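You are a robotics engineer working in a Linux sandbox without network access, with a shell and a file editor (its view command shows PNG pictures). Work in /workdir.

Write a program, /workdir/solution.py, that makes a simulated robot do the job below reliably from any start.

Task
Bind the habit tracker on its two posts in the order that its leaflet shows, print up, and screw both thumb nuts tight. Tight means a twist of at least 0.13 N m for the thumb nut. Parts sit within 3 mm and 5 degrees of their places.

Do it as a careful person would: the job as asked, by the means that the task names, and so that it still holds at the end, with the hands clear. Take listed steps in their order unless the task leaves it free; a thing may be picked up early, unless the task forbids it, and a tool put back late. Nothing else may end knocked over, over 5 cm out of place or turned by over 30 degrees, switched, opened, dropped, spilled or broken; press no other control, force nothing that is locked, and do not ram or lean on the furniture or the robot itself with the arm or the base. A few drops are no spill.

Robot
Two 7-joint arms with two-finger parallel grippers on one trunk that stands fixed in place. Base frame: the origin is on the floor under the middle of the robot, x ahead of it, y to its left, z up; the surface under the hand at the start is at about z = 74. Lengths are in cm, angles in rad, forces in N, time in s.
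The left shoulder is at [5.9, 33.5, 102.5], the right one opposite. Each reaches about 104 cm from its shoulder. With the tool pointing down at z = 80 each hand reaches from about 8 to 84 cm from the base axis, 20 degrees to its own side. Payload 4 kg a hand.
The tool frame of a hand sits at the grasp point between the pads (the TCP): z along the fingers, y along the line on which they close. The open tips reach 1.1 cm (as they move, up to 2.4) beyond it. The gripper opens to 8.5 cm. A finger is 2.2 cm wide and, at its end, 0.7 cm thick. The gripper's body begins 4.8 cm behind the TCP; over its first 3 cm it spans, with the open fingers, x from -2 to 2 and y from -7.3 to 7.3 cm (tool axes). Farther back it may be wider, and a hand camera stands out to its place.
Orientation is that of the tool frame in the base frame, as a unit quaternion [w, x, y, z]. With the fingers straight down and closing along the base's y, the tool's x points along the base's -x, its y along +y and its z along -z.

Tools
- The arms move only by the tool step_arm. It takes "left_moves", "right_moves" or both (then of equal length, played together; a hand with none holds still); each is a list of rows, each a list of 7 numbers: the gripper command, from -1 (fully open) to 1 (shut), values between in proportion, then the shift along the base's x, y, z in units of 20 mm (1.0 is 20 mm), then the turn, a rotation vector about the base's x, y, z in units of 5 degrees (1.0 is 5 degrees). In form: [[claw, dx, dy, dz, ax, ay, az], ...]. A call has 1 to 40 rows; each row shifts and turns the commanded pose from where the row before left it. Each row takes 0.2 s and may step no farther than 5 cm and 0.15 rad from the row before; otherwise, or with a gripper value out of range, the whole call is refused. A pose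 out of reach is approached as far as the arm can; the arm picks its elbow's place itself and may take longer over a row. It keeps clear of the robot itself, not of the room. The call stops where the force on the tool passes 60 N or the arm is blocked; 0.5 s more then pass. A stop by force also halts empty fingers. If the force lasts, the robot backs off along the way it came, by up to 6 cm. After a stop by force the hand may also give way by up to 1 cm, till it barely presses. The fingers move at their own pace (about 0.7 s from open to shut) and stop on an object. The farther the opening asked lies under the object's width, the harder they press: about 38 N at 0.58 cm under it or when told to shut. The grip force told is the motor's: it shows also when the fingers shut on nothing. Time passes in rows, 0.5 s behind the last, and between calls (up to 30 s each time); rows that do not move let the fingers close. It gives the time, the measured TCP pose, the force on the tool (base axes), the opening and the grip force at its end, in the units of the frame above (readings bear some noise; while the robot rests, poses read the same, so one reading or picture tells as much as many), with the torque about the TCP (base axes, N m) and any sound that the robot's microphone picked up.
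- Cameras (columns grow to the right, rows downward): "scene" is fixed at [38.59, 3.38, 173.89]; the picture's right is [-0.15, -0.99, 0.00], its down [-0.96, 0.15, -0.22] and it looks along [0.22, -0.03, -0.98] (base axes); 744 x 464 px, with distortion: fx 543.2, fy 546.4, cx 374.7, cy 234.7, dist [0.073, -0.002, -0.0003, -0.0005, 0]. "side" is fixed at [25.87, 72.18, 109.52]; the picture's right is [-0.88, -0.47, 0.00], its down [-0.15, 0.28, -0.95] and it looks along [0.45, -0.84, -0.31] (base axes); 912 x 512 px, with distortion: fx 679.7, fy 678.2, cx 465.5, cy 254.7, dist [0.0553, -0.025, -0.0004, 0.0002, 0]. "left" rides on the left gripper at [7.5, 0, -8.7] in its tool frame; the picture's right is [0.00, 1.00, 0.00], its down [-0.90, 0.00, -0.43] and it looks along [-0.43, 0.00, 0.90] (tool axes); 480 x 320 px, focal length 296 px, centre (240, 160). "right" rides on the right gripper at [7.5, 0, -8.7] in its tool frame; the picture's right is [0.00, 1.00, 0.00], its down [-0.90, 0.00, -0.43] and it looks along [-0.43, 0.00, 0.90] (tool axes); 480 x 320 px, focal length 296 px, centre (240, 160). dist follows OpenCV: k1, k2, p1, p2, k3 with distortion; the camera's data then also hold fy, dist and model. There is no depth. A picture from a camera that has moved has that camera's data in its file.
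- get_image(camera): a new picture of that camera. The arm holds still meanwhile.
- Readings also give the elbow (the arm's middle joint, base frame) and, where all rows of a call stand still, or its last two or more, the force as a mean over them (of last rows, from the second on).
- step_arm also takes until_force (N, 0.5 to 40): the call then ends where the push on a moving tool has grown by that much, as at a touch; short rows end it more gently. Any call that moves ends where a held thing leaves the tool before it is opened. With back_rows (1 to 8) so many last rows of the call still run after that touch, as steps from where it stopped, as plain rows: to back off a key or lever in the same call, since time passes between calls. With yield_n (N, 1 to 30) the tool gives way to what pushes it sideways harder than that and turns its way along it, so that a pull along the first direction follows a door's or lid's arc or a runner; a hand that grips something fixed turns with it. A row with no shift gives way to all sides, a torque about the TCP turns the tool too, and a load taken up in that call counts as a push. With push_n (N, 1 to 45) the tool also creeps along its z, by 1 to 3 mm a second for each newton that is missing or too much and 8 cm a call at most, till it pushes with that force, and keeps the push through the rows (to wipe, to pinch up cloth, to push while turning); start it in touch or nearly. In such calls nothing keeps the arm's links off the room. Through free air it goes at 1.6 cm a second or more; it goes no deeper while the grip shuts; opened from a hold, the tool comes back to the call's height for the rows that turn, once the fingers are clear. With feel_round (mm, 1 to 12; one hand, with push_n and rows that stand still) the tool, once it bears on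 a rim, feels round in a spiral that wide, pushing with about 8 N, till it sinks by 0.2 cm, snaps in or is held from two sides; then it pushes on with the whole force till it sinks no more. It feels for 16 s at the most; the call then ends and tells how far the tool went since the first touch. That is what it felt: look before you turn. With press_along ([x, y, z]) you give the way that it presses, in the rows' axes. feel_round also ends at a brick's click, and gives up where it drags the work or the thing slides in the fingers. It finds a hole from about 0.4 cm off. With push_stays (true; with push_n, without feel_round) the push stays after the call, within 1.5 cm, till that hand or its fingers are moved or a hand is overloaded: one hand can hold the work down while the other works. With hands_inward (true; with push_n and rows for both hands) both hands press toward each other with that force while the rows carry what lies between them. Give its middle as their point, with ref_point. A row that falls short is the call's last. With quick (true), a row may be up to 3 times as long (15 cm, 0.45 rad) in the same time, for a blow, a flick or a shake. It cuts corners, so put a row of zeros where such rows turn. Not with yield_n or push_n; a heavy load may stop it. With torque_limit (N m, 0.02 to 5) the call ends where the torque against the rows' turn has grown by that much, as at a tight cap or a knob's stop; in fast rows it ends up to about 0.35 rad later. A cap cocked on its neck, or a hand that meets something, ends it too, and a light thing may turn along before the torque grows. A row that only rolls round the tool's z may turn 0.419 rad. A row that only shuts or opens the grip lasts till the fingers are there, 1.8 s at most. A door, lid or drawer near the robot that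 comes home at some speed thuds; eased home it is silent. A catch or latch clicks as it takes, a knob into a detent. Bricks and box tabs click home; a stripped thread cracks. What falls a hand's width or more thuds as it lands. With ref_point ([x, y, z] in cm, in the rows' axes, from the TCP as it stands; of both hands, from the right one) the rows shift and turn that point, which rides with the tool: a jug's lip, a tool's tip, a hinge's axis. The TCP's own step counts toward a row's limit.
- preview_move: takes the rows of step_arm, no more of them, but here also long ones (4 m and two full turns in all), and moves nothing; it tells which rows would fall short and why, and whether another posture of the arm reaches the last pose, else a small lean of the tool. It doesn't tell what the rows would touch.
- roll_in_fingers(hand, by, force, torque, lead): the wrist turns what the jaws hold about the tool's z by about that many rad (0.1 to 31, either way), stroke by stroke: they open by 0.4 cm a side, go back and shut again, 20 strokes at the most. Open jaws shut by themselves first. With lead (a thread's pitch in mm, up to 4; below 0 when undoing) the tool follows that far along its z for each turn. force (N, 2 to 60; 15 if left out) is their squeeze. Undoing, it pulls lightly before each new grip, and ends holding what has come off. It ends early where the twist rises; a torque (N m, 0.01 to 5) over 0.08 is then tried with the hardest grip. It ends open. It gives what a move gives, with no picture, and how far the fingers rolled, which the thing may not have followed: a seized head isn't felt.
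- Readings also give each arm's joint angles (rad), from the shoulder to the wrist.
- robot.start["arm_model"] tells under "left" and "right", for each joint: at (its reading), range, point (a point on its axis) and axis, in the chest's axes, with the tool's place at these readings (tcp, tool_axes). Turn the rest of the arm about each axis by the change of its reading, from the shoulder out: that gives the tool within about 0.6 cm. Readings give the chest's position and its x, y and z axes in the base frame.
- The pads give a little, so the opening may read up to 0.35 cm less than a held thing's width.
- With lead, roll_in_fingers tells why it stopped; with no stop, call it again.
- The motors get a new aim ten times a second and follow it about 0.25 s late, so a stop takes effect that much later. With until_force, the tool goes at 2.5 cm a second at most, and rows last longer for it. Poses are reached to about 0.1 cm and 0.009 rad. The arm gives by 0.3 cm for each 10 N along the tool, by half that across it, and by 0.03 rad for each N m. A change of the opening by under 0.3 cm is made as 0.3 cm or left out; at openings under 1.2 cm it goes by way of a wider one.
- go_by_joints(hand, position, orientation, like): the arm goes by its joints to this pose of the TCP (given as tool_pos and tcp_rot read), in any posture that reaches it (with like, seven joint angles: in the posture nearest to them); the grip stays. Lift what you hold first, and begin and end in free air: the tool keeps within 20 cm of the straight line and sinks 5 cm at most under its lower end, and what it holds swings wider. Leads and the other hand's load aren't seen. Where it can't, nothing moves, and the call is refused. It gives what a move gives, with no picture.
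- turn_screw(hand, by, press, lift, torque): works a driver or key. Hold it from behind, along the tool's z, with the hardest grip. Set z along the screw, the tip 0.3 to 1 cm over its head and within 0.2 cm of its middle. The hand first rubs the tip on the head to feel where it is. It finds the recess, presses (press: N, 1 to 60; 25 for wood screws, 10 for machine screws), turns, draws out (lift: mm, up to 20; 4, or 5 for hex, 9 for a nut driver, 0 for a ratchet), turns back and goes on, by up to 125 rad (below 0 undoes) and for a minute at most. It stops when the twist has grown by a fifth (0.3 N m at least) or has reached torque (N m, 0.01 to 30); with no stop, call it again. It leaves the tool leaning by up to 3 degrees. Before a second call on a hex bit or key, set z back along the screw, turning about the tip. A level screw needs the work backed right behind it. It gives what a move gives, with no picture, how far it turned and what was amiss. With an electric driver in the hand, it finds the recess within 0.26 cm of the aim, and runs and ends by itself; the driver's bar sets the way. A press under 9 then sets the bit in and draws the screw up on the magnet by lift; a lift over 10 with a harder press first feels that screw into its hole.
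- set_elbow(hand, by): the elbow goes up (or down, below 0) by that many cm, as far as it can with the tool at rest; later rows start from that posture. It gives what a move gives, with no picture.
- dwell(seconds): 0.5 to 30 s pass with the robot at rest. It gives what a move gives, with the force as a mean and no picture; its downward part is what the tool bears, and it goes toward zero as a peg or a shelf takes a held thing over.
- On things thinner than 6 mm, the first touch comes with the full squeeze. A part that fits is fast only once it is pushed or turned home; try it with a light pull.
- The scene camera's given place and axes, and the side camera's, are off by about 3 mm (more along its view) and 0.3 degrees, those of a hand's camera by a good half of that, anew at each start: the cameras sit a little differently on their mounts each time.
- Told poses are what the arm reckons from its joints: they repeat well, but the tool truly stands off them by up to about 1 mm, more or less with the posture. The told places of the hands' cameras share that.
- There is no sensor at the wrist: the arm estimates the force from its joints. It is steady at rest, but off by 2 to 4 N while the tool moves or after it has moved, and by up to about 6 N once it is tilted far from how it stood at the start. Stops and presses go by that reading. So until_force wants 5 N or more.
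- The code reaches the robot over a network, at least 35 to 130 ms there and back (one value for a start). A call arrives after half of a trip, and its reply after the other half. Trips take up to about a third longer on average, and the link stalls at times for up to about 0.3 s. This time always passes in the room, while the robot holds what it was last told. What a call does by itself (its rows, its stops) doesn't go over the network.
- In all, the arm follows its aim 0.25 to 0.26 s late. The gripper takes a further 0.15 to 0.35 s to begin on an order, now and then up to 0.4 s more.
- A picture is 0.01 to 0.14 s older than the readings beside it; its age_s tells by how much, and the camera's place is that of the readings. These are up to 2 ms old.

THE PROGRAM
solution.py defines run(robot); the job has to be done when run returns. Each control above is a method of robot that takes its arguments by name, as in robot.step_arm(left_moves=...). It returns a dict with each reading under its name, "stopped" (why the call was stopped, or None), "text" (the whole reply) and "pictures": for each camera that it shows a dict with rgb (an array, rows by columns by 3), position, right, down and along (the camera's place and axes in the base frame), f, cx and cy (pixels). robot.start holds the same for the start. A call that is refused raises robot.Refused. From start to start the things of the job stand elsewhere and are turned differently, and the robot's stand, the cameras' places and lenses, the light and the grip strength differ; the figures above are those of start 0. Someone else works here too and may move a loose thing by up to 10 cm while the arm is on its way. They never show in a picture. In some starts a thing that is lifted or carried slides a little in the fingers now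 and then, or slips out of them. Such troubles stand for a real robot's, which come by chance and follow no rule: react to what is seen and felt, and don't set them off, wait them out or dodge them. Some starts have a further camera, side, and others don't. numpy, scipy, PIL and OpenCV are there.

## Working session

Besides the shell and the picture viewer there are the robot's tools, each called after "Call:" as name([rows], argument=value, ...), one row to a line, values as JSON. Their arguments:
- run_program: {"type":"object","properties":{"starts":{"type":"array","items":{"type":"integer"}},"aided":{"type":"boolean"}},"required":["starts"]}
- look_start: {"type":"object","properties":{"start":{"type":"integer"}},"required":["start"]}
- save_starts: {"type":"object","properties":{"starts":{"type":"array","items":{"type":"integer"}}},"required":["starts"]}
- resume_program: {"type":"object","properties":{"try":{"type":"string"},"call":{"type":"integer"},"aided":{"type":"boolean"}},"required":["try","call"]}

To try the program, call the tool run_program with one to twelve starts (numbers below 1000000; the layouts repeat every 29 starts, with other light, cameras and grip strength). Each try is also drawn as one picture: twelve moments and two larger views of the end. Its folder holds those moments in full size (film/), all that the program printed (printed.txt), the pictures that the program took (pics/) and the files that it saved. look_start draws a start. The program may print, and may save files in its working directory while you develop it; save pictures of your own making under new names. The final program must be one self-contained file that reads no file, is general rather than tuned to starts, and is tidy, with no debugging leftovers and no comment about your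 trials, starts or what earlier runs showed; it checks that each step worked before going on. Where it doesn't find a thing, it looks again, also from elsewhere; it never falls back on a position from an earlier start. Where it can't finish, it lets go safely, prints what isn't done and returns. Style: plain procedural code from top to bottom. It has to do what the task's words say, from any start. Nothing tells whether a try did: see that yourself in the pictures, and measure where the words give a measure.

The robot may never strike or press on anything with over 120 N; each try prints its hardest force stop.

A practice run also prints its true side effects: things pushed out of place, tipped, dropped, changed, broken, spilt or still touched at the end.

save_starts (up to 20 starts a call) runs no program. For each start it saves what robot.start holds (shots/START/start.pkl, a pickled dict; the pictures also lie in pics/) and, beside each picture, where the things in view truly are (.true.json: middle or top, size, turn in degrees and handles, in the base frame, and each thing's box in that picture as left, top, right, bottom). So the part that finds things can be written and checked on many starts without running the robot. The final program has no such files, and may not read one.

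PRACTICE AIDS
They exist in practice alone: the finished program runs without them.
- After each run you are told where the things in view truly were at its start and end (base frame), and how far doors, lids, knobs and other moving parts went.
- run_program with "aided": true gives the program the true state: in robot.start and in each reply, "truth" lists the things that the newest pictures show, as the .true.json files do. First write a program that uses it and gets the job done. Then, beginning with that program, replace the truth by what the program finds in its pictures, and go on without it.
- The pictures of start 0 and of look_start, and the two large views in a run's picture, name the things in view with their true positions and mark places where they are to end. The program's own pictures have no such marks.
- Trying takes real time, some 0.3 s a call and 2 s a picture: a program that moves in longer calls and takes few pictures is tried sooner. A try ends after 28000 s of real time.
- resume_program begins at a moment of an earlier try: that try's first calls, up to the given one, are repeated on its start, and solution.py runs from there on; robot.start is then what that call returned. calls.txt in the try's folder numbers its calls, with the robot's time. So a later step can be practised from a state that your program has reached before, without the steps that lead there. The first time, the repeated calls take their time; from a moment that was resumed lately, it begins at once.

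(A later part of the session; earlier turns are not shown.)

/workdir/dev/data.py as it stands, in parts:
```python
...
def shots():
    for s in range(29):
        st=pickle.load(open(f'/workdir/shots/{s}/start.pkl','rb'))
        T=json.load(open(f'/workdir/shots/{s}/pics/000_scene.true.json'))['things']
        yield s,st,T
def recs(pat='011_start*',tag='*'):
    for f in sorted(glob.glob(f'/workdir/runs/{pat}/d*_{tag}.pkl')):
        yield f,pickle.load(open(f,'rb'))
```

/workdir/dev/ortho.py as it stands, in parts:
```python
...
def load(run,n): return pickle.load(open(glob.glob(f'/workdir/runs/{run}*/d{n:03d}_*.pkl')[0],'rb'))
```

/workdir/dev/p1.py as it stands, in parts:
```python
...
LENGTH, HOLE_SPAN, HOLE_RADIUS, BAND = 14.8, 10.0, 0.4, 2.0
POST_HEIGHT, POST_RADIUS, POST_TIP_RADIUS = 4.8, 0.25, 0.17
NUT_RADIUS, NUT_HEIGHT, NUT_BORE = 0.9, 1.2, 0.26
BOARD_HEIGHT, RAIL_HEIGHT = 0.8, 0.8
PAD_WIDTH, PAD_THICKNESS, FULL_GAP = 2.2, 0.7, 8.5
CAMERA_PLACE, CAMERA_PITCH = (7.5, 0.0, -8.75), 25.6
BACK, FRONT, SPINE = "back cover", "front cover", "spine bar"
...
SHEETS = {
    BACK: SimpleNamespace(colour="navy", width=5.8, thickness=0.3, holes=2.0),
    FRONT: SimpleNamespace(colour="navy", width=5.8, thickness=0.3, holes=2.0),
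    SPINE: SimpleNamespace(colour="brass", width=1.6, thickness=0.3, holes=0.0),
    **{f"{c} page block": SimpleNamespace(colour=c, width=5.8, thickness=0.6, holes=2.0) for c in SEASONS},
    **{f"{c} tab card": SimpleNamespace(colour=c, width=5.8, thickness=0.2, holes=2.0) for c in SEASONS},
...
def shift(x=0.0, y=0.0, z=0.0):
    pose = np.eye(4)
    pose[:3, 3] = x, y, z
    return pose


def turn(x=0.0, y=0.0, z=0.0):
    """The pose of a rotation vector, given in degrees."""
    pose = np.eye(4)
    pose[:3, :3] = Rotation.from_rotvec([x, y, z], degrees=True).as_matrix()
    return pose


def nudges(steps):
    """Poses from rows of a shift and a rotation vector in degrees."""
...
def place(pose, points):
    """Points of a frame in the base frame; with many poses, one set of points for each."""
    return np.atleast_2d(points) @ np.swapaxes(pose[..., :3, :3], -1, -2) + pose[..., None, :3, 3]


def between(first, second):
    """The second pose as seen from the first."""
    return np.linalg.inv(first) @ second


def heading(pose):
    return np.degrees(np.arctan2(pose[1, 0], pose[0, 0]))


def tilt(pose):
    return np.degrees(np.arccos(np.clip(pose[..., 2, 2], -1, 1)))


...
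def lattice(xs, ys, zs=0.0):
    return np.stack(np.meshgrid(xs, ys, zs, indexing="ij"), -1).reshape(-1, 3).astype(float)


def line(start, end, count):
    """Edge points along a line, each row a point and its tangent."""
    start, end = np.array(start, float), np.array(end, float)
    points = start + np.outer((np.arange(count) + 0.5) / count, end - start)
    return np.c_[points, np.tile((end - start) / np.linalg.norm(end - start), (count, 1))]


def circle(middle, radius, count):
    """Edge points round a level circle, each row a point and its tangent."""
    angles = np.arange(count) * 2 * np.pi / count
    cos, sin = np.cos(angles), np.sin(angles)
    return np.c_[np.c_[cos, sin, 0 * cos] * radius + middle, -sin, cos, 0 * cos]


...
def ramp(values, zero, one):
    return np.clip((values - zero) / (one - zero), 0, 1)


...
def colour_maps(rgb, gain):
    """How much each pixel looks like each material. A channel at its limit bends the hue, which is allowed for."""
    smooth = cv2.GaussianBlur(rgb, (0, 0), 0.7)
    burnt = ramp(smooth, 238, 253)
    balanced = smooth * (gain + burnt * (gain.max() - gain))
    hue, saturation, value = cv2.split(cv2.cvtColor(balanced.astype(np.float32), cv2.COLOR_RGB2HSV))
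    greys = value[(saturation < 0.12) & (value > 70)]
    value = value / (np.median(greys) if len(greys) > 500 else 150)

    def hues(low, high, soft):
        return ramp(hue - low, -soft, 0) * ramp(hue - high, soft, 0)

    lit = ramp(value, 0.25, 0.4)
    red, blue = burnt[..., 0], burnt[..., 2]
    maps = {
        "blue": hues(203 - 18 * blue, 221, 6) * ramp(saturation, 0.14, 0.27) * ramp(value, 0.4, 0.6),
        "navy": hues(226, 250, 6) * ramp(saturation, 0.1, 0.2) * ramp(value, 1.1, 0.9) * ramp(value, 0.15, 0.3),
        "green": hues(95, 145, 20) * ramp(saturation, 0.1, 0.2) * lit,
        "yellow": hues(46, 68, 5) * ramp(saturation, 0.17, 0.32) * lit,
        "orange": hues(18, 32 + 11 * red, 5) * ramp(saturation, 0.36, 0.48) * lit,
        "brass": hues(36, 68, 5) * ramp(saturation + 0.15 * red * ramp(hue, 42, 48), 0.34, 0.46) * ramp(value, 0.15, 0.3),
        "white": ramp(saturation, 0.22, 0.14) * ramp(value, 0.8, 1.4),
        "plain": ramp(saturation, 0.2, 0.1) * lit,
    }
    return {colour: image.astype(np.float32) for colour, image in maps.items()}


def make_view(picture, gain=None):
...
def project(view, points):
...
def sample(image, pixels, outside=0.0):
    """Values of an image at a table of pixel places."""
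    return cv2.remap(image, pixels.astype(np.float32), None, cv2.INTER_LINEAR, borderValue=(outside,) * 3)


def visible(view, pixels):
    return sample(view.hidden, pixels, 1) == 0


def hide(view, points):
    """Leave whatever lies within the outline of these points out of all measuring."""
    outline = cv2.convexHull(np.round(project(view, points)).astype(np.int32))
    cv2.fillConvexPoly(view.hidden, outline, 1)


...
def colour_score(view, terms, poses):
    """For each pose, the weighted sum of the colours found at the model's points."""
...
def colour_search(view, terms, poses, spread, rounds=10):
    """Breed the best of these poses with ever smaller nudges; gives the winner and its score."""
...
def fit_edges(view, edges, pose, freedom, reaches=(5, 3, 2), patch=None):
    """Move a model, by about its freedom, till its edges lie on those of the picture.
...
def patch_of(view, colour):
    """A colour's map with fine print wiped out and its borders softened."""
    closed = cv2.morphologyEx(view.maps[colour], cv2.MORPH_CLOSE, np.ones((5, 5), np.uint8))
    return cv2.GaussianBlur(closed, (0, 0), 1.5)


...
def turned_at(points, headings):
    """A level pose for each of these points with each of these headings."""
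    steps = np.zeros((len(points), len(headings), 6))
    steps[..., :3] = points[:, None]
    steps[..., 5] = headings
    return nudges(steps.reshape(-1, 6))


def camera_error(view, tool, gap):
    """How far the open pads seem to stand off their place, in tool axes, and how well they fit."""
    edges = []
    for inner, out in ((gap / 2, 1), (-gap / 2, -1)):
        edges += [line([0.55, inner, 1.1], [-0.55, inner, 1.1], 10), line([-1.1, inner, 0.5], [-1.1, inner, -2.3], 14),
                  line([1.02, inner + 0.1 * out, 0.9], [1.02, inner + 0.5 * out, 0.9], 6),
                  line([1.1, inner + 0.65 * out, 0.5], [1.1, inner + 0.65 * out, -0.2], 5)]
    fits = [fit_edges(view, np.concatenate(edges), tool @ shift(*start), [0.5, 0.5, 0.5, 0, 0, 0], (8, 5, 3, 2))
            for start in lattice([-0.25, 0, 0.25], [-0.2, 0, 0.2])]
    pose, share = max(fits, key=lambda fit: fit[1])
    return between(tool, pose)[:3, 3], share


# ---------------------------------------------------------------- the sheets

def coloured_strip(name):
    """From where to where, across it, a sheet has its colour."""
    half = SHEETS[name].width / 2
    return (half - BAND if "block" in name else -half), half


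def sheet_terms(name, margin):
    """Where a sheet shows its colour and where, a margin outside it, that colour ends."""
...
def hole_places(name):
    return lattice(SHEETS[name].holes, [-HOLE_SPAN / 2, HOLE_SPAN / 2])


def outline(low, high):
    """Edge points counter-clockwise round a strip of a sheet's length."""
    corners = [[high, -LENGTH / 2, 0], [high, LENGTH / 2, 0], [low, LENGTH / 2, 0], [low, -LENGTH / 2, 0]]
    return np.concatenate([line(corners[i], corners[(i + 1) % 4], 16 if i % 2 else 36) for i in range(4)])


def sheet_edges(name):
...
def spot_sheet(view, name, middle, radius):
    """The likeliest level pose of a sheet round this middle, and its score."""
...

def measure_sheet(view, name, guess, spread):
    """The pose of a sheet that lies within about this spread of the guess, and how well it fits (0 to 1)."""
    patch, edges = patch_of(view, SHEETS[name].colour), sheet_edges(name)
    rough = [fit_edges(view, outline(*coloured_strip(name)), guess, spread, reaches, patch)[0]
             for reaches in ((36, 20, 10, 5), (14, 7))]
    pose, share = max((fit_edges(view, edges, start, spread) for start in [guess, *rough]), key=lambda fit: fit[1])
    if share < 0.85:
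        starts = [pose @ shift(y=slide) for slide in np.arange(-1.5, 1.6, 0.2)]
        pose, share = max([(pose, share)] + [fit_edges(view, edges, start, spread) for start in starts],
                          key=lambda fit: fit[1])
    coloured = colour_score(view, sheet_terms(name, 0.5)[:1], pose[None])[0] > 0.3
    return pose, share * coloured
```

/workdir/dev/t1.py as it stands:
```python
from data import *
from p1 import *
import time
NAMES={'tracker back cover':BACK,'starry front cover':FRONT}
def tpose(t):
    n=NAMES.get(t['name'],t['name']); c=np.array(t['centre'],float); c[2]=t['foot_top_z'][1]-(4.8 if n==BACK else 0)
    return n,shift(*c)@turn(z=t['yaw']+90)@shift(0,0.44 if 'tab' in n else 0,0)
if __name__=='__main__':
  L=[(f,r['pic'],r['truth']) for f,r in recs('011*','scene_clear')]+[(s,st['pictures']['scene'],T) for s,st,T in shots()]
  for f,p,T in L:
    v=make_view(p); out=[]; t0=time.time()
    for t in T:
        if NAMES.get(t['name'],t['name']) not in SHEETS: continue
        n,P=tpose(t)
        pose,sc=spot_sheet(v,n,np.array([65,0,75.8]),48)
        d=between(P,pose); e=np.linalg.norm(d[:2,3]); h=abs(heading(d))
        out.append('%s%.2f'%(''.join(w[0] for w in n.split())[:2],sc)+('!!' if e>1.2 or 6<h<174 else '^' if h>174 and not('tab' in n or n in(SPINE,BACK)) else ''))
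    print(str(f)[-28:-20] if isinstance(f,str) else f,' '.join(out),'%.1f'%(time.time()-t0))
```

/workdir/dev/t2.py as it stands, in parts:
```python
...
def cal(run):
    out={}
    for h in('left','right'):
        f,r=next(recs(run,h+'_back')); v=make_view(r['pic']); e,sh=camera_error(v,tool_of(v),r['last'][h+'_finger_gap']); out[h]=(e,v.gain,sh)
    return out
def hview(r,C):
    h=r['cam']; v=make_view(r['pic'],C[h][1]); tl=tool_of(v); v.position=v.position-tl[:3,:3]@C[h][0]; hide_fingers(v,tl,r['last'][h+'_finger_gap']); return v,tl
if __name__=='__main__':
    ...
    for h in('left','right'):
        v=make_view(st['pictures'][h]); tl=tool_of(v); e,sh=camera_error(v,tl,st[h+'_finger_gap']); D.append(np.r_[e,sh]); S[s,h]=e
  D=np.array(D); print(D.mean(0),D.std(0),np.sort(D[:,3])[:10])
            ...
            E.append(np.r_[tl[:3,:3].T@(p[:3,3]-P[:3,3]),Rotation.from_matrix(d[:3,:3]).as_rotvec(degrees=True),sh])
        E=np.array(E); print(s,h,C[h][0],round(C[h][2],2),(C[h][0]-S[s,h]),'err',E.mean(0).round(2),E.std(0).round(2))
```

View /workdir/dev/m.png

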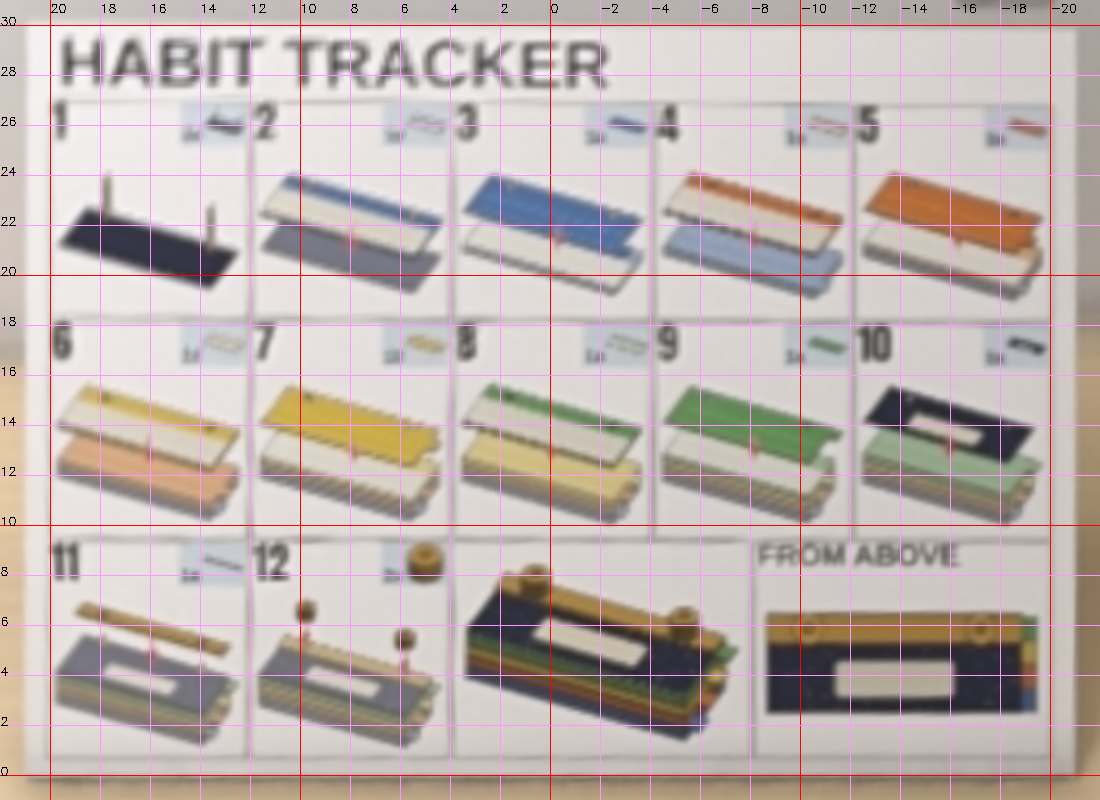

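```bash
cd /workdir/dev; python - <<'E'
s=open('p1.py').read()
s=s.replace('''PAD_WIDTH, PAD''','''LEAFLET_WIDTH, LEAFLET_HEIGHT, LEAFLET_LEAN, LEAFLET_LIFT = 42.0, 30.0, 60.0, 0.55
PAD_WIDTH, PAD''')
s=s.replace('''        "plain": ramp(saturation, 0.2, 0.1) * lit,
''','''        "golden": (balanced[..., :2].min(2) - balanced[..., 2]) / (balanced.max(2) + 20),
        "ink": ramp((1 - smooth / (cv2.morphologyEx(smooth, cv2.MORPH_CLOSE, np.ones((25, 25))) + 1)).max(2), 0.15, 0.4),
''')
a=s.index('def camera_error'); b=s.index('# ---------------------------------------------------------------- the sheets')
s=s[:a]+'''def camera_error(view, tool, gap):
    """The pose at which the open pads seem to stand in the tool's frame, and how well they fit."""
    edges = []
    for inner, out in ((gap / 2, 1), (-gap / 2, -1)):
        edges += [line([0.55, inner, 1.1], [-0.55, inner, 1.1], 10), line([-1.1, inner, 0.5], [-1.1, inner, -2.3], 14),
                  line([1.02, inner + 0.1 * out, 0.9], [1.02, inner + 0.5 * out, 0.9], 6),
                  line([1.1, inner + 0.65 * out, 0.5], [1.1, inner + 0.65 * out, -0.2], 5)]
    fits = [fit_edges(view, np.concatenate(edges), tool @ shift(*start), [0.5, 0.5, 0.5, 0, 0, 0.3], (8, 5, 3, 2))
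            for start in lattice([-0.25, 0, 0.25], [-0.2, 0, 0.2])]
    pose, share = max(fits, key=lambda fit: fit[1])
    return between(tool, pose), share


'''+s[b:]
a=s.index('def measure_sheet')
s=s[:a]+'''def measure_sheet(view, name, guess, spread):
    """The pose of a sheet that lies within about this spread of the guess, and how well it fits (0 to 1)."""
    patch, edges = patch_of(view, SHEETS[name].colour), sheet_edges(name)
    random = np.random.default_rng(0)
    best, best_share = guess, 0.0
    for attempt in range(40):
        start = guess
        if attempt > 2:
            start = (best if attempt % 2 else guess) @ nudges(random.normal(size=6) * spread)[0]
        if attempt % 3:
            reaches = (14, 7) if attempt % 3 == 1 else (36, 20, 10, 5)
            start, _ = fit_edges(view, outline(*coloured_strip(name)), start, spread, reaches, patch)
        pose, share = fit_edges(view, edges, start, spread)
        if share > best_share and colour_score(view, sheet_terms(name, 0.5)[:1], pose[None])[0] > 0.3:
            best, best_share = pose, share
        if attempt >= 2 and best_share > 0.88:
            break
    return best, best_share


# ---------------------------------------------------------------- posts and nuts

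def post_tips(back):
    return place(back, hole_places(BACK) + [0, 0, POST_HEIGHT])


def measure_post(view, tip):
    """The tip of a post seen from nearly above, at its known height, and how well it fits."""
    edges = np.r_[circle([0, 0, 0], POST_TIP_RADIUS, 20), circle([0, 0, -0.09], POST_RADIUS, 20)]
    far_side = edges[:, :2] @ (view.position - tip)[:2] < 0
    edges = edges[far_side | (edges[:, 2] == 0)]
    fits = [fit_edges(view, edges, shift(*(tip + start)), [0.3, 0.3, 0, 0, 0, 0], (1, 1))
            for start in lattice(np.linspace(-0.16, 0.16, 9), np.linspace(-0.16, 0.16, 9))]
    pose, share = max(fits, key=lambda fit: fit[1])
    return pose[:3, 3], share


def spot_nuts(view, middle, radius):
    """Places of small golden things round a middle, at its height, the likeliest first."""
    def disc(width):
        return cv2.getStructuringElement(cv2.MORPH_ELLIPSE, (width, width))

    steps = np.arange(-radius, radius, 0.2)
    points = (lattice(steps, steps) + middle).reshape(len(steps), len(steps), 3)
    pixels = project(view, points)
    clear = visible(view, pixels)
    golden = cv2.morphologyEx(sample(view.maps["golden"], pixels) * clear, cv2.MORPH_CLOSE, disc(5))
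    small = cv2.morphologyEx(cv2.morphologyEx(golden, cv2.MORPH_TOPHAT, disc(17)), cv2.MORPH_OPEN, disc(5))
    score = cv2.GaussianBlur(small, (0, 0), 2.5) * clear
    peaks = (score > 0.07) & (score == cv2.dilate(score, disc(13)))
    return points[peaks][np.argsort(-score[peaks])]


def nut_edges(view, pose):
    """The rims, the bore and the flanks of a nut as far as this view can show them."""
    eye = between(pose, shift(*view.position))[:3, 3]
    edges = []
    for end in (-1, 1):
        rim = circle([0, 0, end * NUT_HEIGHT / 2], NUT_RADIUS - 0.02, 36)
        if end * eye[2] > 0.25 * np.linalg.norm(eye):
            edges += [rim, circle([0, 0, end * NUT_HEIGHT / 2], NUT_BORE, 20)]
        else:
            edges.append(rim[rim[:, :2] @ eye[:2] > NUT_RADIUS ** 2])
    aside = np.cross([0, 0, 1], eye)
    if np.linalg.norm(aside) > 0.3 * np.linalg.norm(eye):
        aside *= (NUT_RADIUS - 0.02) / np.linalg.norm(aside)
        edges += [line(side * aside - [0, 0, 0.5], side * aside + [0, 0, 0.5], 6) for side in (-1, 1)]
    return np.concatenate(edges)


def fit_nut(view, starts, freedom):
    """The best fit of a nut from these starting poses, and how well it fits (0 to 1)."""
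    best, best_share = starts[0], 0.0
    for pose in starts:
        pose, _ = fit_edges(view, nut_edges(view, pose), pose, freedom, (6, 4))
        pose, share = fit_edges(view, nut_edges(view, pose), pose, freedom, (3, 2))
        body = place(pose, np.concatenate([circle([0, 0, z], 0.6, 12)[:, :3] for z in (-0.5, 0, 0.5)]))
        pixels = project(view, body)[None]
        golden = sample(view.maps["golden"], pixels)[visible(view, pixels)]
        if share > best_share and len(golden) and np.percentile(golden, 75) > 0.15:
            best, best_share = pose, share
    return best, best_share


def measure_nut(view, middle):
    """The pose of a loose nut near this middle, upright or on its side, and how well it fits."""
    near = lattice([0, -0.3, 0.3], [0, -0.3, 0.3]) + middle
    upright = fit_nut(view, turned_at(near, [0]), [0.4, 0.4, 0.4, 0, 0, 0])
    if upright[1] > 0.85:
        return upright
    lying = turned_at(near[[0, 4, 5, 7, 8]], np.arange(0, 180, 22.5)) @ turn(y=90)
    return max(upright, fit_nut(view, lying, [0.4, 0.4, 0.4, 15, 3, 0]), key=lambda fit: fit[1])


# ---------------------------------------------------------------- the leaflet
# Its frame lies in the middle of its lower edge, with x up the sheet and y to the reader's left.

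def cell_point(step, down, left):
    """A point of a step's cell, counted from the middle of the cell's upper edge, along the drawings' slant."""
    row, column = divmod(step - 1, 5)
    points = lattice(26.9 - 8.75 * row - np.atleast_1d(down), left)
    return points + np.outer(points[:, 1], [0.28, 0, 0]) + [0, 16.1 - 8.05 * column, 0]


def leaflet_corners(leaflet):
    return place(leaflet, lattice([-0.6, LEAFLET_HEIGHT], [-LEAFLET_WIDTH / 2, LEAFLET_WIDTH / 2]))


def spot_leaflet(view, middle, facing):
    """The pose of the leaflet, which stands on the table round this middle, and how well it fits."""
    drawn = np.concatenate([cell_point(step, [3.7, 6.6], [-2, 0, 2]) for step in range(2, 13)])
    large = np.r_[lattice([3.2, 5, 6.2], [-9.5, -18]), lattice([3.5, 5.5], [-5, -2, 1]), lattice(28.4, [0, 4, 8, 15, 18])]
    blank = np.concatenate([np.r_[cell_point(step, 2.2, [-2, -0.5]), cell_point(step, 8.6, [2, 3])] for step in range(1, 11)])
    margin = np.r_[lattice(28.4, [-5, -9, -13, -17]), lattice(1.6, [-10, -13, -16, -19])]
    terms = [("ink", 0.6, drawn), ("ink", 0.4, large), ("ink", -0.7, blank), ("ink", -0.3, margin)]
    feet = lattice(np.arange(-24, 24, 1.2), np.arange(-36, 36, 1.5)) + middle + [0, 0, LEAFLET_LIFT]
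    seeds = turned_at(feet, facing + np.arange(-35, 36, 7)) @ turn(y=-LEAFLET_LEAN)
    pose, score = colour_search(view, terms, seeds, [0.5, 0.8, 1.0, 3, 1.5, 1.5], 12)
    corners = lattice([0, LEAFLET_HEIGHT], [-LEAFLET_WIDTH / 2, LEAFLET_WIDTH / 2])[[0, 1, 3, 2]]
    edges = np.concatenate([line(corners[i - 1], corners[i], 30) for i in range(4)])
    fitted, _ = fit_edges(view, edges, pose, [0.5, 0.5, 1, 2, 2, 1], (4, 3, 2))
    kept = colour_score(view, terms, fitted[None])[0] > score - 0.12
    return (fitted if kept else pose), score


def read_leaflet(view, leaflet):
    """The sheets in the order of the leaflet's steps, or None where a drawing is unclear."""
    def colours(step, down, left):
        pixels = project(view, place(leaflet, cell_point(step, down, left))).reshape(np.size(down), -1, 2)
        return np.median(sample(view.rgb, pixels), axis=1), visible(view, pixels).all()

    names = [name for name in SHEETS if name != BACK]
    hue_of = {"blue": 215, "green": 115, "yellow": 48, "orange": 23, "brass": 39}
    costs = np.zeros((len(names), len(names)))
    for row, step in enumerate(range(2, 2 + len(names))):
        paper = colours(step, [1.9, 2.3], np.linspace(-1, 1, 5))[0].max(0)
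        rims, clear = colours(step, np.arange(3.3, 4.05, 0.1), np.linspace(-2.6, 1.6, 15))
        if not clear:
            return None
        rim = rims[np.argmin((rims / paper).min(1))] / paper
        body = colours(step, 4.7, np.linspace(-1.8, 2.6, 15))[0][0] / paper
        hue, _, value = cv2.cvtColor(rim[None, None].astype(np.float32), cv2.COLOR_RGB2HSV)[0, 0]
        dark, filled = ramp(value, 0.6, 0.4), ramp(np.ptp(body) / (np.ptp(rim) + 0.02), 0.4, 0.8)
        for column, name in enumerate(names):
            if name == FRONT:
                costs[row, column] = 2 * (1 - dark)
            else:
                off_hue = abs(hue - hue_of[SHEETS[name].colour])
                costs[row, column] = 2 * dark + min(off_hue / 25, 3) + 2 * abs(filled - ("tab" in name))
    rows, columns = linear_sum_assignment(costs)
    return [names[column] for column in columns] if costs[rows, columns].max() < 1.3 else None
'''
open('p1.py','w').write(s)
s=open('t2.py').read()
s=s.replace("v.position=v.position-tl[:3,:3]@C[h][0];","K=tl@np.linalg.inv(tl@C[h][0]); v.position=place(K,v.position)[0]; v.axes=v.axes@K[:3,:3].T;").replace("D.append(np.r_[e,sh]); S[s,h]=e","D.append(np.r_[e[:3,3],heading(e),sh]); S[s,h]=e").replace("D[:,3]","D[:,4]").replace("C[h][0],round(C[h][2],2),(C[h][0]-S[s,h])","np.round([heading(C[h][0]),heading(S[s,h])],2)")
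open('t2.py','w').write(s)
E
cat > t4.py <<'E'
from t2 import *
import p1
L=pickle.load(open('leaf.pkl','rb'))
lsa=p1.linear_sum_assignment
def spy(c): r,k=lsa(c); print('   costs',c[r,k].round(2)); return r,k
p1.linear_sum_assignment=spy
for s in(1,2,9,12,25,26):
    run='011_start%d'%s; C=cal(run); f,r=next(recs(run,'left_leaf')); v,tl=hview(r,C); t=L[s]; t0=time.time()
    p,sc=spot_leaflet(v,np.array([tl[0,3]+28,tl[1,3]-4,74]),0)
    o=read_leaflet(v,p)
    print(s,round(sc,2),between(shift(*t['centre'][:2],74)@turn(z=t['yaw']+90),p)[:3,3],round(tilt(p),1),o and [n[:8] for n in o],round(time.time()-t0,1))
    f,r=list(recs(run,'right_after'))[-1]; v,tl=hview(r,C); B=tpose([t for t in r['truth'] if 'back' in t['name']][0])[1]
    f,r2=list(recs(run,'right_back'))[1]; v2,tl=hview(r2,C);  B0=tpose([t for t in r2['truth'] if 'back' in t['name']][0])[1]; Bm=fit_edges(v2,sheet_edges(BACK),B0,[.5,.5,.5,0,0,3])[0]
    t0=time.time(); q,sh=measure_post(v,post_tips(Bm)[1]); q2,sh2=measure_post(v2,post_tips(Bm)[1]); print('   post',q-post_tips(Bm)[1],round(sh,2),'bare',q2-post_tips(Bm)[1],round(sh2,2),'true move',(B-B0)[:3,3],round(time.time()-t0,1))
E
python t2.py; python t4.py
```

```text
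[ 0.004 -0.006 -0.068  0.022  0.969] [0.124 0.106 0.157 0.195 0.023] [0.9   0.9   0.914 0.929 0.941 0.941 0.943 0.943 0.943 0.943]
1 left [0.07 0.1 ] err [ 0.06  0.13 -0.05  0.02 -0.12 -0.02  0.97] [0.04 0.03 0.05 0.39 0.7  0.02 0.05]
1 right [0.11 0.01] err [-0.06  0.08  0.11 -0.21 -0.04 -0.04  0.96] [0.04 0.03 0.05 0.4  0.52 0.05 0.07]
2 left [-0.15 -0.12] err [ 0.04  0.05 -0.18  0.    0.49  0.46  0.91] [0.05 0.03 0.05 0.9  0.81 0.05 0.02]
2 right [0.09 0.06] err [-0.09  0.09  0.05 -0.04 -0.19  0.22  0.96] [0.05 0.01 0.05 0.28 0.43 0.07 0.08]
9 left [0.05 0.08] err [ 0.04 -0.12 -0.03 -0.01  0.01  0.01  0.96] [0.03 0.02 0.02 0.47 0.6  0.08 0.06]
9 right [0.23 0.16] err [ 0.03 -0.02  0.04 -0.16 -0.51  0.24  0.95] [0.05 0.02 0.04 0.36 0.56 0.04 0.08]
12 left [0.   0.03] err [0.12 0.01 0.09 0.03 0.75 0.   0.9 ] [0.03 0.01 0.05 0.67 0.74 0.06 0.03]
12 right [0.33 0.04] err [ 0.08  0.13  0.16 -0.39 -0.03  0.26  0.92] [0.04 0.01 0.07 0.5  0.31 0.02 0.06]
25 left [0.   0.09] err [ 0.2   0.07 -0.11  0.14  0.3   0.1   0.97] [0.06 0.02 0.04 0.47 0.51 0.05 0.05]
25 right [ 0.06 -0.08] err [ 0.02  0.09  0.06 -0.31  0.1   0.13  0.96] [0.05 0.02 0.04 0.26 0.22 0.06 0.08]
26 left [-0.    0.07] err [ 0.07 -0.12  0.   -0.29  0.27 -0.08  0.94] [0.03 0.01 0.02 0.46 0.74 0.03 0.02]
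26 right [0.15 0.02] err [-0.02 -0.05 -0.06 -0.35  0.16 -0.07  0.96] [0.04 0.02 0.05 0.28 0.43 0.05 0.06]
   costs [0.06 0.04 0.03 0.19 0.05 0.01 0.12 0.16 0.   0.07]
1 0.95 [-8.624 -0.404 -0.134] 59.2 ['blue pag', 'blue tab', 'orange p', 'orange t', 'yellow p', 'yellow t', 'green pa', 'green ta', 'front co', 'spine ba'] 0.2
   post [-0.043 -0.066  0.   ] 0.77 bare [ 0.049 -0.041  0.   ] 0.7 true move [0. 0. 0.] 1.7
   costs [0.02 0.04 0.02 0.22 0.08 0.01 0.43 0.19 0.   0.06]
2 0.91 [-8.46  -0.141 -0.164] 60.0 ['blue pag', 'blue tab', 'orange p', 'orange t', 'yellow p', 'yellow t', 'green pa', 'green ta', 'front co', 'spine ba'] 0.2
   post [-0.117 -0.067  0.   ] 0.9 bare [-0.044 -0.025  0.   ] 0.73 true move [-0.1  0.   0. ] 1.7
   costs [0.16 0.07 0.01 0.08 0.06 0.03 0.38 0.33 0.   0.08]
9 0.94 [-8.294 -0.07  -0.357] 60.0 ['blue pag', 'blue tab', 'orange p', 'orange t', 'yellow p', 'yellow t', 'green pa', 'green ta', 'front co', 'spine ba'] 0.2
   post [-0.073 -0.062  0.   ] 0.93 bare [-0.035 -0.017  0.   ] 0.73 true move [0. 0. 0.] 1.6
   costs [0.21 0.09 0.04 0.08 0.09 0.   0.58 0.24 0.   0.13]
12 0.9 [-8.547 -0.297 -0.174] 59.8 ['blue pag', 'blue tab', 'orange p', 'orange t', 'yellow p', 'yellow t', 'green pa', 'green ta', 'front co', 'spine ba'] 0.2
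   post [-0.096 -0.053  0.   ] 0.77 bare [-0.03 -0.    0.  ] 0.77 true move [0. 0. 0.] 1.7
   costs [0.03 0.03 0.03 0.58 0.01 0.02 0.76 0.95 0.   0.06]
25 0.95 [-8.879 -0.509 -0.321] 60.4 ['blue pag', 'blue tab', 'orange p', 'orange t', 'yellow p', 'yellow t', 'green pa', 'green ta', 'front co', 'spine ba'] 0.2
   post [-0.088 -0.097  0.   ] 0.9 bare [-0.019 -0.006  0.   ] 0.73 true move [0. 0. 0.] 1.5
   costs [0.13 0.06 0.02 0.45 0.09 0.05 0.45 0.16 0.   0.04]
26 0.92 [-8.745 -0.501  0.009] 57.7 ['blue pag', 'blue tab', 'orange p', 'orange t', 'yellow p', 'yellow t', 'green pa', 'green ta', 'front co', 'spine ba'] 0.2
   post [-0.16 -0.16  0.  ] 0.0 bare [-0.069  0.025  0.   ] 0.8 true move [-0.1  0.   0. ] 0.9
```

```bash
cd /workdir/dev; python - <<'E'
s=open('p1.py').read()
s=s.replace("42.0, 30.0, 60.0, 0.55","42.0, 29.7, 60.0, 0.55")
s=s.replace("[0.5, 0.5, 0.5, 0, 0, 0.3], (8","[0.5, 0.5, 0.5, 0, 0, 0], (8").replace('''    """The pose at which the open pads seem to stand in the tool's frame, and how well they fit."""''','''    """How far the open pads seem to stand off their place, in tool axes, and how well they fit."""''').replace("    return between(tool, pose), share","    return between(tool, pose)[:3, 3], share")
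a=s.index('def measure_post'); b=s.index('def spot_nuts')
s=s[:a]+'''def measure_post(view, tip):
    """The tip of a post seen from nearly above, at its known height, and how clearly it shows (0 to 1)."""
    rim = circle([0, 0, -0.08], POST_RADIUS, 24)[:, :3]
    rings = np.r_[circle([0, 0, 0], POST_TIP_RADIUS, 24)[:, :3], rim[rim[:, :2] @ (view.position - tip)[:2] < 0]]
    outward = rings * [1, 1, 0] / np.linalg.norm(rings[:, :2], axis=1, keepdims=True)
    places = lattice(np.arange(-0.25, 0.251, 0.01), np.arange(-0.25, 0.251, 0.01)) + tip
    inner, outer = (sample(view.rgb, project(view, places[:, None] + rings + side * outward)) for side in (-0.025, 0.025))
    clearness = np.tanh(np.linalg.norm(inner - outer, axis=2) / 40).mean(1)
    return places[np.argmax(clearness)], clearness.max()


'''+s[b:]
s=s.replace("        for column, name in enumerate(names):\n","        DBG and print(step,round(hue),round(value,2),round(np.ptp(body) / (np.ptp(rim) + 0.02),2),end=' | ')\n        for column, name in enumerate(names):\n")
open('p1.py','w').write(s+"\nDBG=0\n")
s=open('t2.py').read()
s=s.replace("K=tl@np.linalg.inv(tl@C[h][0]); v.position=place(K,v.position)[0]; v.axes=v.axes@K[:3,:3].T;","v.position=v.position-tl[:3,:3]@C[h][0];")
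open('t2.py','w').write(s)
s=open('t4.py').read()
s=s.replace("import p1\n","import p1\np1.DBG=1; ims=[]\n").replace("o and [n[:8] for n in o]","o is not None")
s+='''    for vv,qq in((v,q),(v2,q2)):
        X,Y=np.meshgrid(np.linspace(-.7,.7,280),np.linspace(-.7,.7,280)); im=cv2.remap(vv.rgb,project(vv,qq+np.stack([X,-Y,0*X],-1)).astype(np.float32),None,cv2.INTER_CUBIC)[...,::-1].clip(0,255).astype(np.uint8).copy()
        cv2.circle(im,(140,140),34,(255,0,0)); cv2.circle(im,(140,140),50,(0,0,255)); ims.append(im)
cv2.imwrite('m.png',np.vstack([np.hstack(ims[::2]),np.hstack(ims[1::2])]))
'''
open('t4.py','w').write(s)
E
python t4.py
```

```text
2 217 0.64 0.23 | 3 216 0.72 0.94 | 4 24 0.76 0.15 | 5 25 0.83 0.51 | 6 47 0.86 0.12 | 7 48 0.89 0.95 | 8 111 0.62 0.32 | 9 111 0.66 0.7 | 10 228 0.27 0.47 | 11 39 0.61 0.05 |    costs [0.07 0.04 0.03 1.53 0.02 0.01 0.14 0.66 0.   0.02]
1 0.95 [-8.925 -0.781 -0.158] 59.3 False 0.3
   post [-0.05 -0.02  0.  ] 0.79 bare [-0.05 -0.05  0.  ] 0.8 true move [0. 0. 0.] 0.0
2 217 0.62 0.32 | 3 216 0.71 0.92 | 4 22 0.75 0.1 | 5 25 0.82 0.84 | 6 46 0.85 0.16 | 7 48 0.89 0.94 | 8 104 0.62 0.31 | 9 110 0.65 0.83 | 10 233 0.25 1.0 | 11 38 0.68 0.02 |    costs [0.07 0.05 0.03 0.09 0.08 0.01 0.44 0.19 0.   0.06]
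2 0.91 [-8.513 -0.224 -0.114] 60.2 True 0.2
   post [-0.12 -0.06  0.  ] 0.79 bare [-0.06 -0.05  0.  ] 0.77 true move [-0.1  0.   0. ] 0.0
2 220 0.62 0.28 | 3 217 0.72 0.93 | 4 23 0.75 0.06 | 5 25 0.82 0.5 | 6 47 0.84 0.14 | 7 47 0.88 0.97 | 8 106 0.6 0.23 | 9 110 0.65 0.78 | 10 235 0.24 0.68 | 11 36 0.62 0.06 |    costs [0.2  0.09 0.   1.58 0.03 0.03 0.36 0.3  0.   0.11]
9 0.94 [-8.925 -0.561 -0.131] 58.6 False 0.2
   post [-0.02 -0.04  0.  ] 0.79 bare [-0.07 -0.05  0.  ] 0.85 true move [0. 0. 0.] 0.0
2 222 0.63 0.32 | 3 217 0.7 0.92 | 4 22 0.75 0.1 | 5 25 0.82 0.72 | 6 46 0.84 0.12 | 7 48 0.87 0.91 | 8 102 0.63 0.33 | 9 109 0.65 0.76 | 10 259 0.24 1.6 | 11 37 0.67 0.04 |    costs [0.29 0.09 0.06 0.46 0.08 0.01 0.51 0.46 0.   0.07]
12 0.9 [-8.961 -0.597 -0.074] 59.7 True 0.2
   post [-0.08 -0.01  0.  ] 0.68 bare [-0.07 -0.02  0.  ] 0.84 true move [0. 0. 0.] 0.0
2 216 0.63 0.24 | 3 216 0.72 0.92 | 4 24 0.75 0.08 | 5 26 0.81 0.49 | 6 48 0.86 0.13 | 7 48 0.89 0.96 | 8 107 0.61 0.28 | 9 112 0.66 0.71 | 10 228 0.25 0.5 | 11 40 0.59 0.03 |    costs [0.05 0.04 0.04 1.64 0.02 0.02 0.3  0.6  0.   0.1 ]
25 0.95 [-9.114 -0.729 -0.069] 58.6 False 0.2
   post [-0.03 -0.05  0.  ] 0.79 bare [-0.04 -0.02  0.  ] 0.82 true move [0. 0. 0.] 0.0
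2 216 0.62 0.34 | 3 216 0.72 0.92 | 4 23 0.73 0.12 | 5 25 0.85 0.62 | 6 45 0.85 0.16 | 7 47 0.89 0.98 | 8 105 0.61 0.3 | 9 111 0.65 0.75 | 10 240 0.25 0.75 | 11 39 0.69 0.05 |    costs [0.02 0.05 0.01 0.97 0.1  0.04 0.4  0.39 0.   0.01]
26 0.92 [-8.934 -0.877 -0.06 ] 59.1 True 0.2
   post [-0.25 -0.25  0.  ] 0.0 bare [-0.07 -0.01  0.  ] 0.84 true move [-0.1  0.   0. ] 0.0
```

View /workdir/dev/m.png

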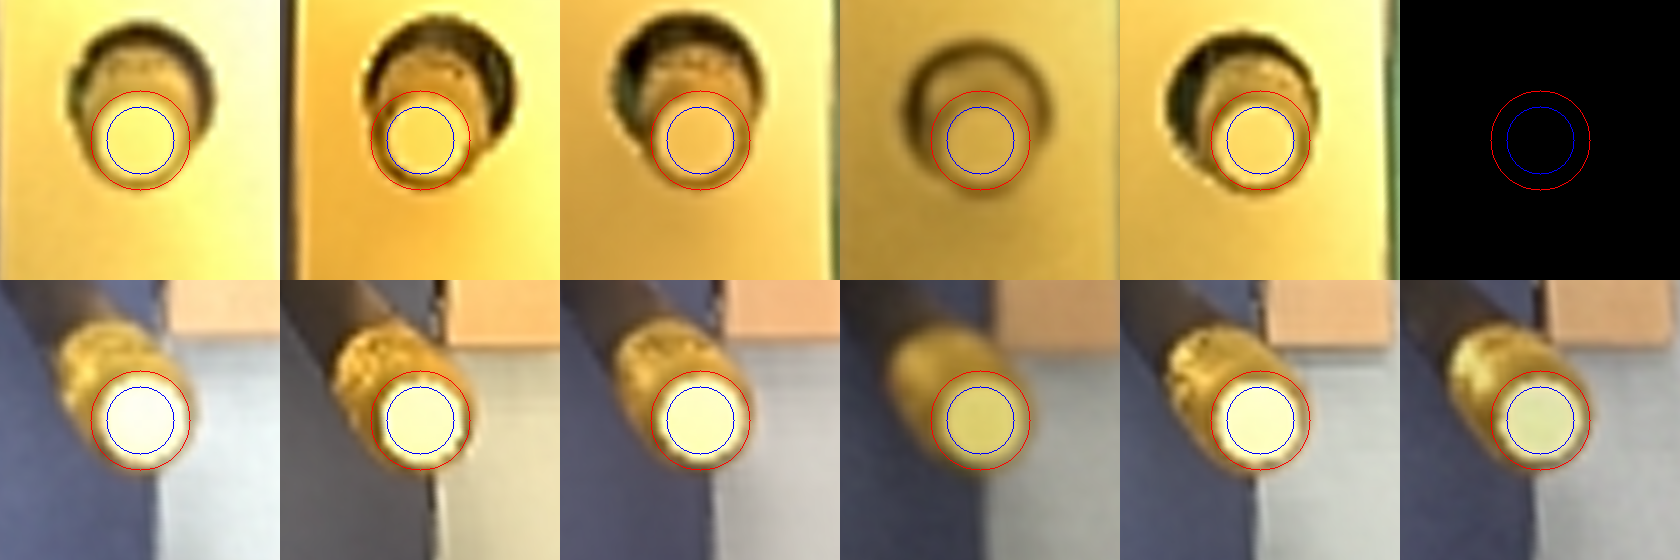

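```bash
cd /workdir/dev; python - <<'E'
s=open('p1.py').read()
s=s.replace("4.8, 0.25, 0.17","4.8, 0.29, 0.205").replace("rim = circle([0, 0, -0.08], POST_RADIUS, 24)","rim = circle([0, 0, -0.25], POST_RADIUS, 24)")
s=s.replace('''    fitted, _ = fit_edges(view, edges, pose, [0.5, 0.5, 1, 2, 2, 1], (4, 3, 2))
    kept = colour_score(view, terms, fitted[None])[0] > score - 0.12
    return (fitted if kept else pose), score
''','''    paper = cv2.GaussianBlur(cv2.morphologyEx(view.rgb[..., 2], cv2.MORPH_CLOSE, np.ones((5, 5))), (0, 0), 1) / 80
    return fit_edges(view, edges, pose, [0.5, 0.5, 1, 2, 2, 1], (7, 4, 2), paper)[0], score
''').replace("[[0, 1, 3, 2]]","[[0, 2, 3, 1]]")
a=s.index("        rims, clear = colours("); b=s.index("        hue, _, value = cv2.cvt")
s=s[:a]+'''        downs = np.arange(2.6, 4.5, 0.1)
        across, clear = colours(step, downs, np.linspace(-2.4, 1.4, 15))
        if not clear:
            return None
        ink = 1 - (across / paper).min(1)
        top = downs[np.argmax(ink > 0.55 * ink.max())]
        rim = colours(step, top + 0.3, np.linspace(-2.4, 1.4, 15))[0][0] / paper
        body = colours(step, top + 1.25, np.linspace(-1.6, 2.4, 15))[0][0] / paper
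'''+s[b:]
s=s.replace("colours(step, [1.9, 2.3], np.linspace(-1, 1, 5))","colours(step, [1.7, 2.1, 2.5], np.linspace(-1.5, 1, 5))").replace("ramp(value, 0.6, 0.4), ramp(np.ptp(body) / (np.ptp(rim) + 0.02), 0.4, 0.8)","ramp(value, 0.55, 0.4), ramp(np.ptp(body) / (np.ptp(rim) + 0.02), 0.4, 0.8)").replace('"green": 115','"green": 110').replace('"yellow": 48','"yellow": 47').replace('"brass": 39','"brass": 38').replace('"blue": 215','"blue": 217')
open('p1.py','w').write(s)
E
python t4.py
cat > t5.py <<'E'
from t2 import *
def nuts(T): return [t for t in T if 'nut' in t['name']]
def hide_known(v,T,s):
    for t in T:
        if NAMES.get(t['name'],t['name']) in SHEETS:
            n,P=tpose(t); w=SHEETS[n].width/2+.5; hide(v,place(P,lattice([-w,w],[-8.5,8],[0,5 if n==BACK else 0])))
if __name__=='__main__':
  for s,st,T in shots():
    v=make_view(st['pictures']['scene']); B=tpose([t for t in T if 'front' in t['name']][0])[1]; p,_=spot_sheet(v,FRONT,B[:3,3],5); v.position-=(p-B)[:3,3]
    hide_known(v,T,s); c=spot_nuts(v,np.array([68,0,75.4]),45); c=c[(c[:,0]>B[0,3]-6)&((c[:,0]<B[0,3]+30.5)|(abs(c[:,1])>26))]
    print(s,len(c),[(lambda d:int(np.argmin(d)) if d.min()<1.3 else None)(np.linalg.norm(c[:,:2]-t['centre'][:2],axis=1)) for t in nuts(T)],end=' | ')
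  print(); R=[]; rng=np.random.default_rng(0)
  for s in(1,2,9,12,25,26):
    run='011_start%d'%s; C=cal(run)
    for f,r in recs(run):
        if r['cam']=='scene' or f[-8:-4] not in('_far','back','_mid','_pre'): continue
        v,tl=hview(r,C)
        for t in nuts(r['truth']):
            u=project(v,np.array([t['centre']]))[0]
            if 25<u[0]<455 and 25<u[1]<295 and not v.hidden[int(u[1])-20:int(u[1])+20,int(u[0])-20:int(u[0])+20].any():
                t0=time.time(); c=spot_nuts(v,np.r_[t['centre'][:2],75.4],3)
                if len(c)==0: print(f,'none'); continue
                p,sh=measure_nut(v,c[0]); e=p[:3,3]-t['centre']; R.append(np.r_[e,sh])
                if abs(e).max()>.4 or sh<.8 or abs(tilt(p)-t['tilt'])>10 or t['tilt']: print(f[18:],len(c),(c[0]-t['centre']).round(1),e.round(2),round(sh,2),round(tilt(p)),t['tilt'],round(np.linalg.norm(v.position-t['centre'])),round(time.time()-t0,1))
  R=np.array(R); print(len(R),np.median(R,0),R.std(0))
E
python t5.py
```

```text
2 217 0.65 0.21 | 3 216 0.7 1.02 | 4 24 0.75 0.13 | 5 24 0.81 1.03 | 6 47 0.86 0.13 | 7 48 0.88 0.98 | 8 109 0.62 0.28 | 9 113 0.64 0.96 | 10 227 0.27 0.68 | 11 39 0.65 0.11 |    costs [0.01 0.03 0.03 0.05 0.01 0.03 0.05 0.12 0.   0.06]
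1 0.95 [-9.758 -0.129  0.797] 59.9 True 0.3
   post [-0.07 -0.03  0.  ] 0.96 bare [-0.02 -0.04  0.  ] 0.96 true move [0. 0. 0.] 0.0
2 216 0.65 0.35 | 3 216 0.7 0.96 | 4 23 0.77 0.14 | 5 24 0.8 1.02 | 6 46 0.87 0.15 | 7 47 0.88 1.02 | 8 103 0.63 0.31 | 9 110 0.64 0.94 | 10 236 0.25 1.17 | 11 38 0.67 0.04 |    costs [0.05 0.02 0.   0.05 0.04 0.01 0.3  0.   0.   0.  ]
2 0.91 [-9.747  0.058  0.884] 60.0 True 0.2
   post [-0.08 -0.06  0.  ] 0.97 bare [-0.04 -0.04  0.  ] 0.97 true move [-0.1  0.   0. ] 0.0
2 219 0.61 0.31 | 3 217 0.7 0.99 | 4 23 0.74 0.11 | 5 24 0.78 1.09 | 6 47 0.85 0.13 | 7 47 0.87 1.06 | 8 105 0.61 0.24 | 9 109 0.63 1.03 | 10 237 0.24 1.01 | 11 38 0.64 0.06 |    costs [0.09 0.01 0.01 0.04 0.01 0.   0.19 0.05 0.   0.01]
9 0.94 [-9.612  0.005  0.669] 59.8 True 0.2
   post [-0.04 -0.04  0.  ] 0.94 bare [-0.06 -0.02  0.  ] 0.96 true move [0. 0. 0.] 0.0
2 223 0.63 0.37 | 3 217 0.69 0.93 | 4 23 0.77 0.14 | 5 24 0.79 1.02 | 6 46 0.84 0.14 | 7 48 0.86 1.02 | 8 99 0.65 0.34 | 9 107 0.63 0.99 | 10 256 0.24 2.17 | 11 36 0.67 0.05 |    costs [0.23 0.01 0.01 0.05 0.05 0.02 0.44 0.13 0.   0.08]
12 0.9 [-9.672 -0.223  0.736] 59.9 True 0.2
   post [-0.05 -0.01  0.  ] 0.7 bare [-0.07 -0.01  0.  ] 0.89 true move [0. 0. 0.] 0.0
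2 216 0.63 0.26 | 3 216 0.69 1.01 | 4 24 0.75 0.11 | 5 25 0.8 1.01 | 6 47 0.86 0.14 | 7 48 0.88 0.98 | 8 107 0.62 0.3 | 9 110 0.64 0.98 | 10 230 0.25 0.9 | 11 40 0.7 0.05 |    costs [0.03 0.05 0.04 0.08 0.01 0.04 0.13 0.   0.   0.08]
25 0.95 [-9.763 -0.113  0.685] 59.9 True 0.2
   post [-0.05 -0.09  0.  ] 0.96 bare [-0.04 -0.01  0.  ] 0.96 true move [0. 0. 0.] 0.0
2 218 0.63 0.37 | 3 217 0.68 1.07 | 4 23 0.77 0.14 | 5 25 0.81 1.05 | 6 45 0.85 0.14 | 7 46 0.88 1.01 | 8 104 0.61 0.31 | 9 112 0.63 0.94 | 10 237 0.24 1.53 | 11 39 0.68 0.09 |    costs [0.03 0.01 0.01 0.06 0.07 0.02 0.25 0.09 0.   0.05]
26 0.92 [-9.621 -0.3    0.746] 59.7 True 0.2
   post [-0.25 -0.25  0.  ] 0.0 bare [-0.08  0.    0.  ] 0.95 true move [-0.1  0.   0. ] 0.0
0 20 [1, 0] | 1 26 [4, 0] | 2 19 [2, 0] | 3 22 [1, 0] | 4 17 [2, 1] | 5 17 [0, 1] | 6 16 [0, 1] | 7 23 [3, 0] | 8 21 [0, 2] | 9 20 [0, 1] | 10 26 [2, 0] | 11 15 [0, 1] | 12 22 [1, 0] | 13 18 [0, 2] | 14 22 [0, 1] | 15 23 [0, 1] | 16 20 [0, 3] | 17 19 [0, 10] | 18 18 [4, 0] | 19 27 [1, 0] | 20 24 [1, 0] | 21 19 [1, 0] | 22 18 [0, 2] | 23 19 [0, 1] | 24 17 [0, 2] | 25 13 [1, None] | 26 26 [7, None] | 27 22 [1, 0] | 28 21 [0, 1] | 
start1/d004_left_back.pkl 2 [-0.2  0.   0. ] [ 0.09 -0.3   0.75] 0.96 0 0 25 0.2
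start1/d004_left_back.pkl 1 [ 0.  -0.2  0. ] [-0.26  0.09  0.77] 0.98 0 0 24 0.2
start1/d071_right_far.pkl 3 [ 0.2 -0.2  0. ] [-0.11  0.11  0.58] 0.98 0 0 21 0.2
start2/d003_left_mid.pkl 1 [0.2 0.  0. ] [ 0.4  -0.05 -0.54] 0.99 0 0 41 0.2
start2/d004_left_back.pkl 1 [0.2 0.2 0. ] [-0.31 -0.    0.81] 0.99 0 0 25 0.1
start2/d004_left_back.pkl 1 [0.2 0.  0. ] [-0.2   0.22  0.92] 1.0 0 0 25 0.2
start2/d005_left_back.pkl 1 [0.2 0.2 0. ] [-0.26  0.01  0.63] 0.98 0 0 21 0.2
start2/d005_left_back.pkl 1 [0.4 0.  0. ] [-0.19  0.21  0.79] 0.95 0 0 20 0.1
start9/d004_left_back.pkl 1 [0. 0. 0.] [-0.14  0.04  0.45] 0.98 0 0 26 0.1
start12/d003_left_mid.pkl 1 [ 0.  -0.2  0. ] [ 0.3  -0.03 -0.62] 0.99 0 0 40 0.2
start12/d003_left_mid.pkl 2 [ 0.  -0.2  0. ] [ 0.25 -0.28 -0.53] 1.0 0 0 41 0.1
start12/d004_left_back.pkl 1 [0. 0. 0.] [-0.26 -0.62  0.57] 0.97 0 0 29 0.2
start12/d004_left_back.pkl 1 [ 0.  -0.2  0. ] [-0.29 -0.    0.72] 0.96 0 0 24 0.2
start12/d005_left_back.pkl 1 [ 0.  -0.2  0. ] [-0.27 -0.    0.55] 0.99 0 0 19 0.2
start25/d003_left_mid.pkl 1 [-0.4  0.   0.5] [-0.59 -0.11  0.7 ] 0.94 90 90 43 1.0
start25/d004_left_back.pkl 1 [ 0.  -0.6  0. ] [ 0.1  -0.7   0.85] 0.95 0 0 28 0.2
start26/d004_left_back.pkl 2 [0.2 0.  0. ] [ 0.01 -0.41  0.46] 0.95 0 0 27 0.2
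32 [-0.06   0.024  0.332  0.982] [0.228 0.213 0.421 0.019]
```

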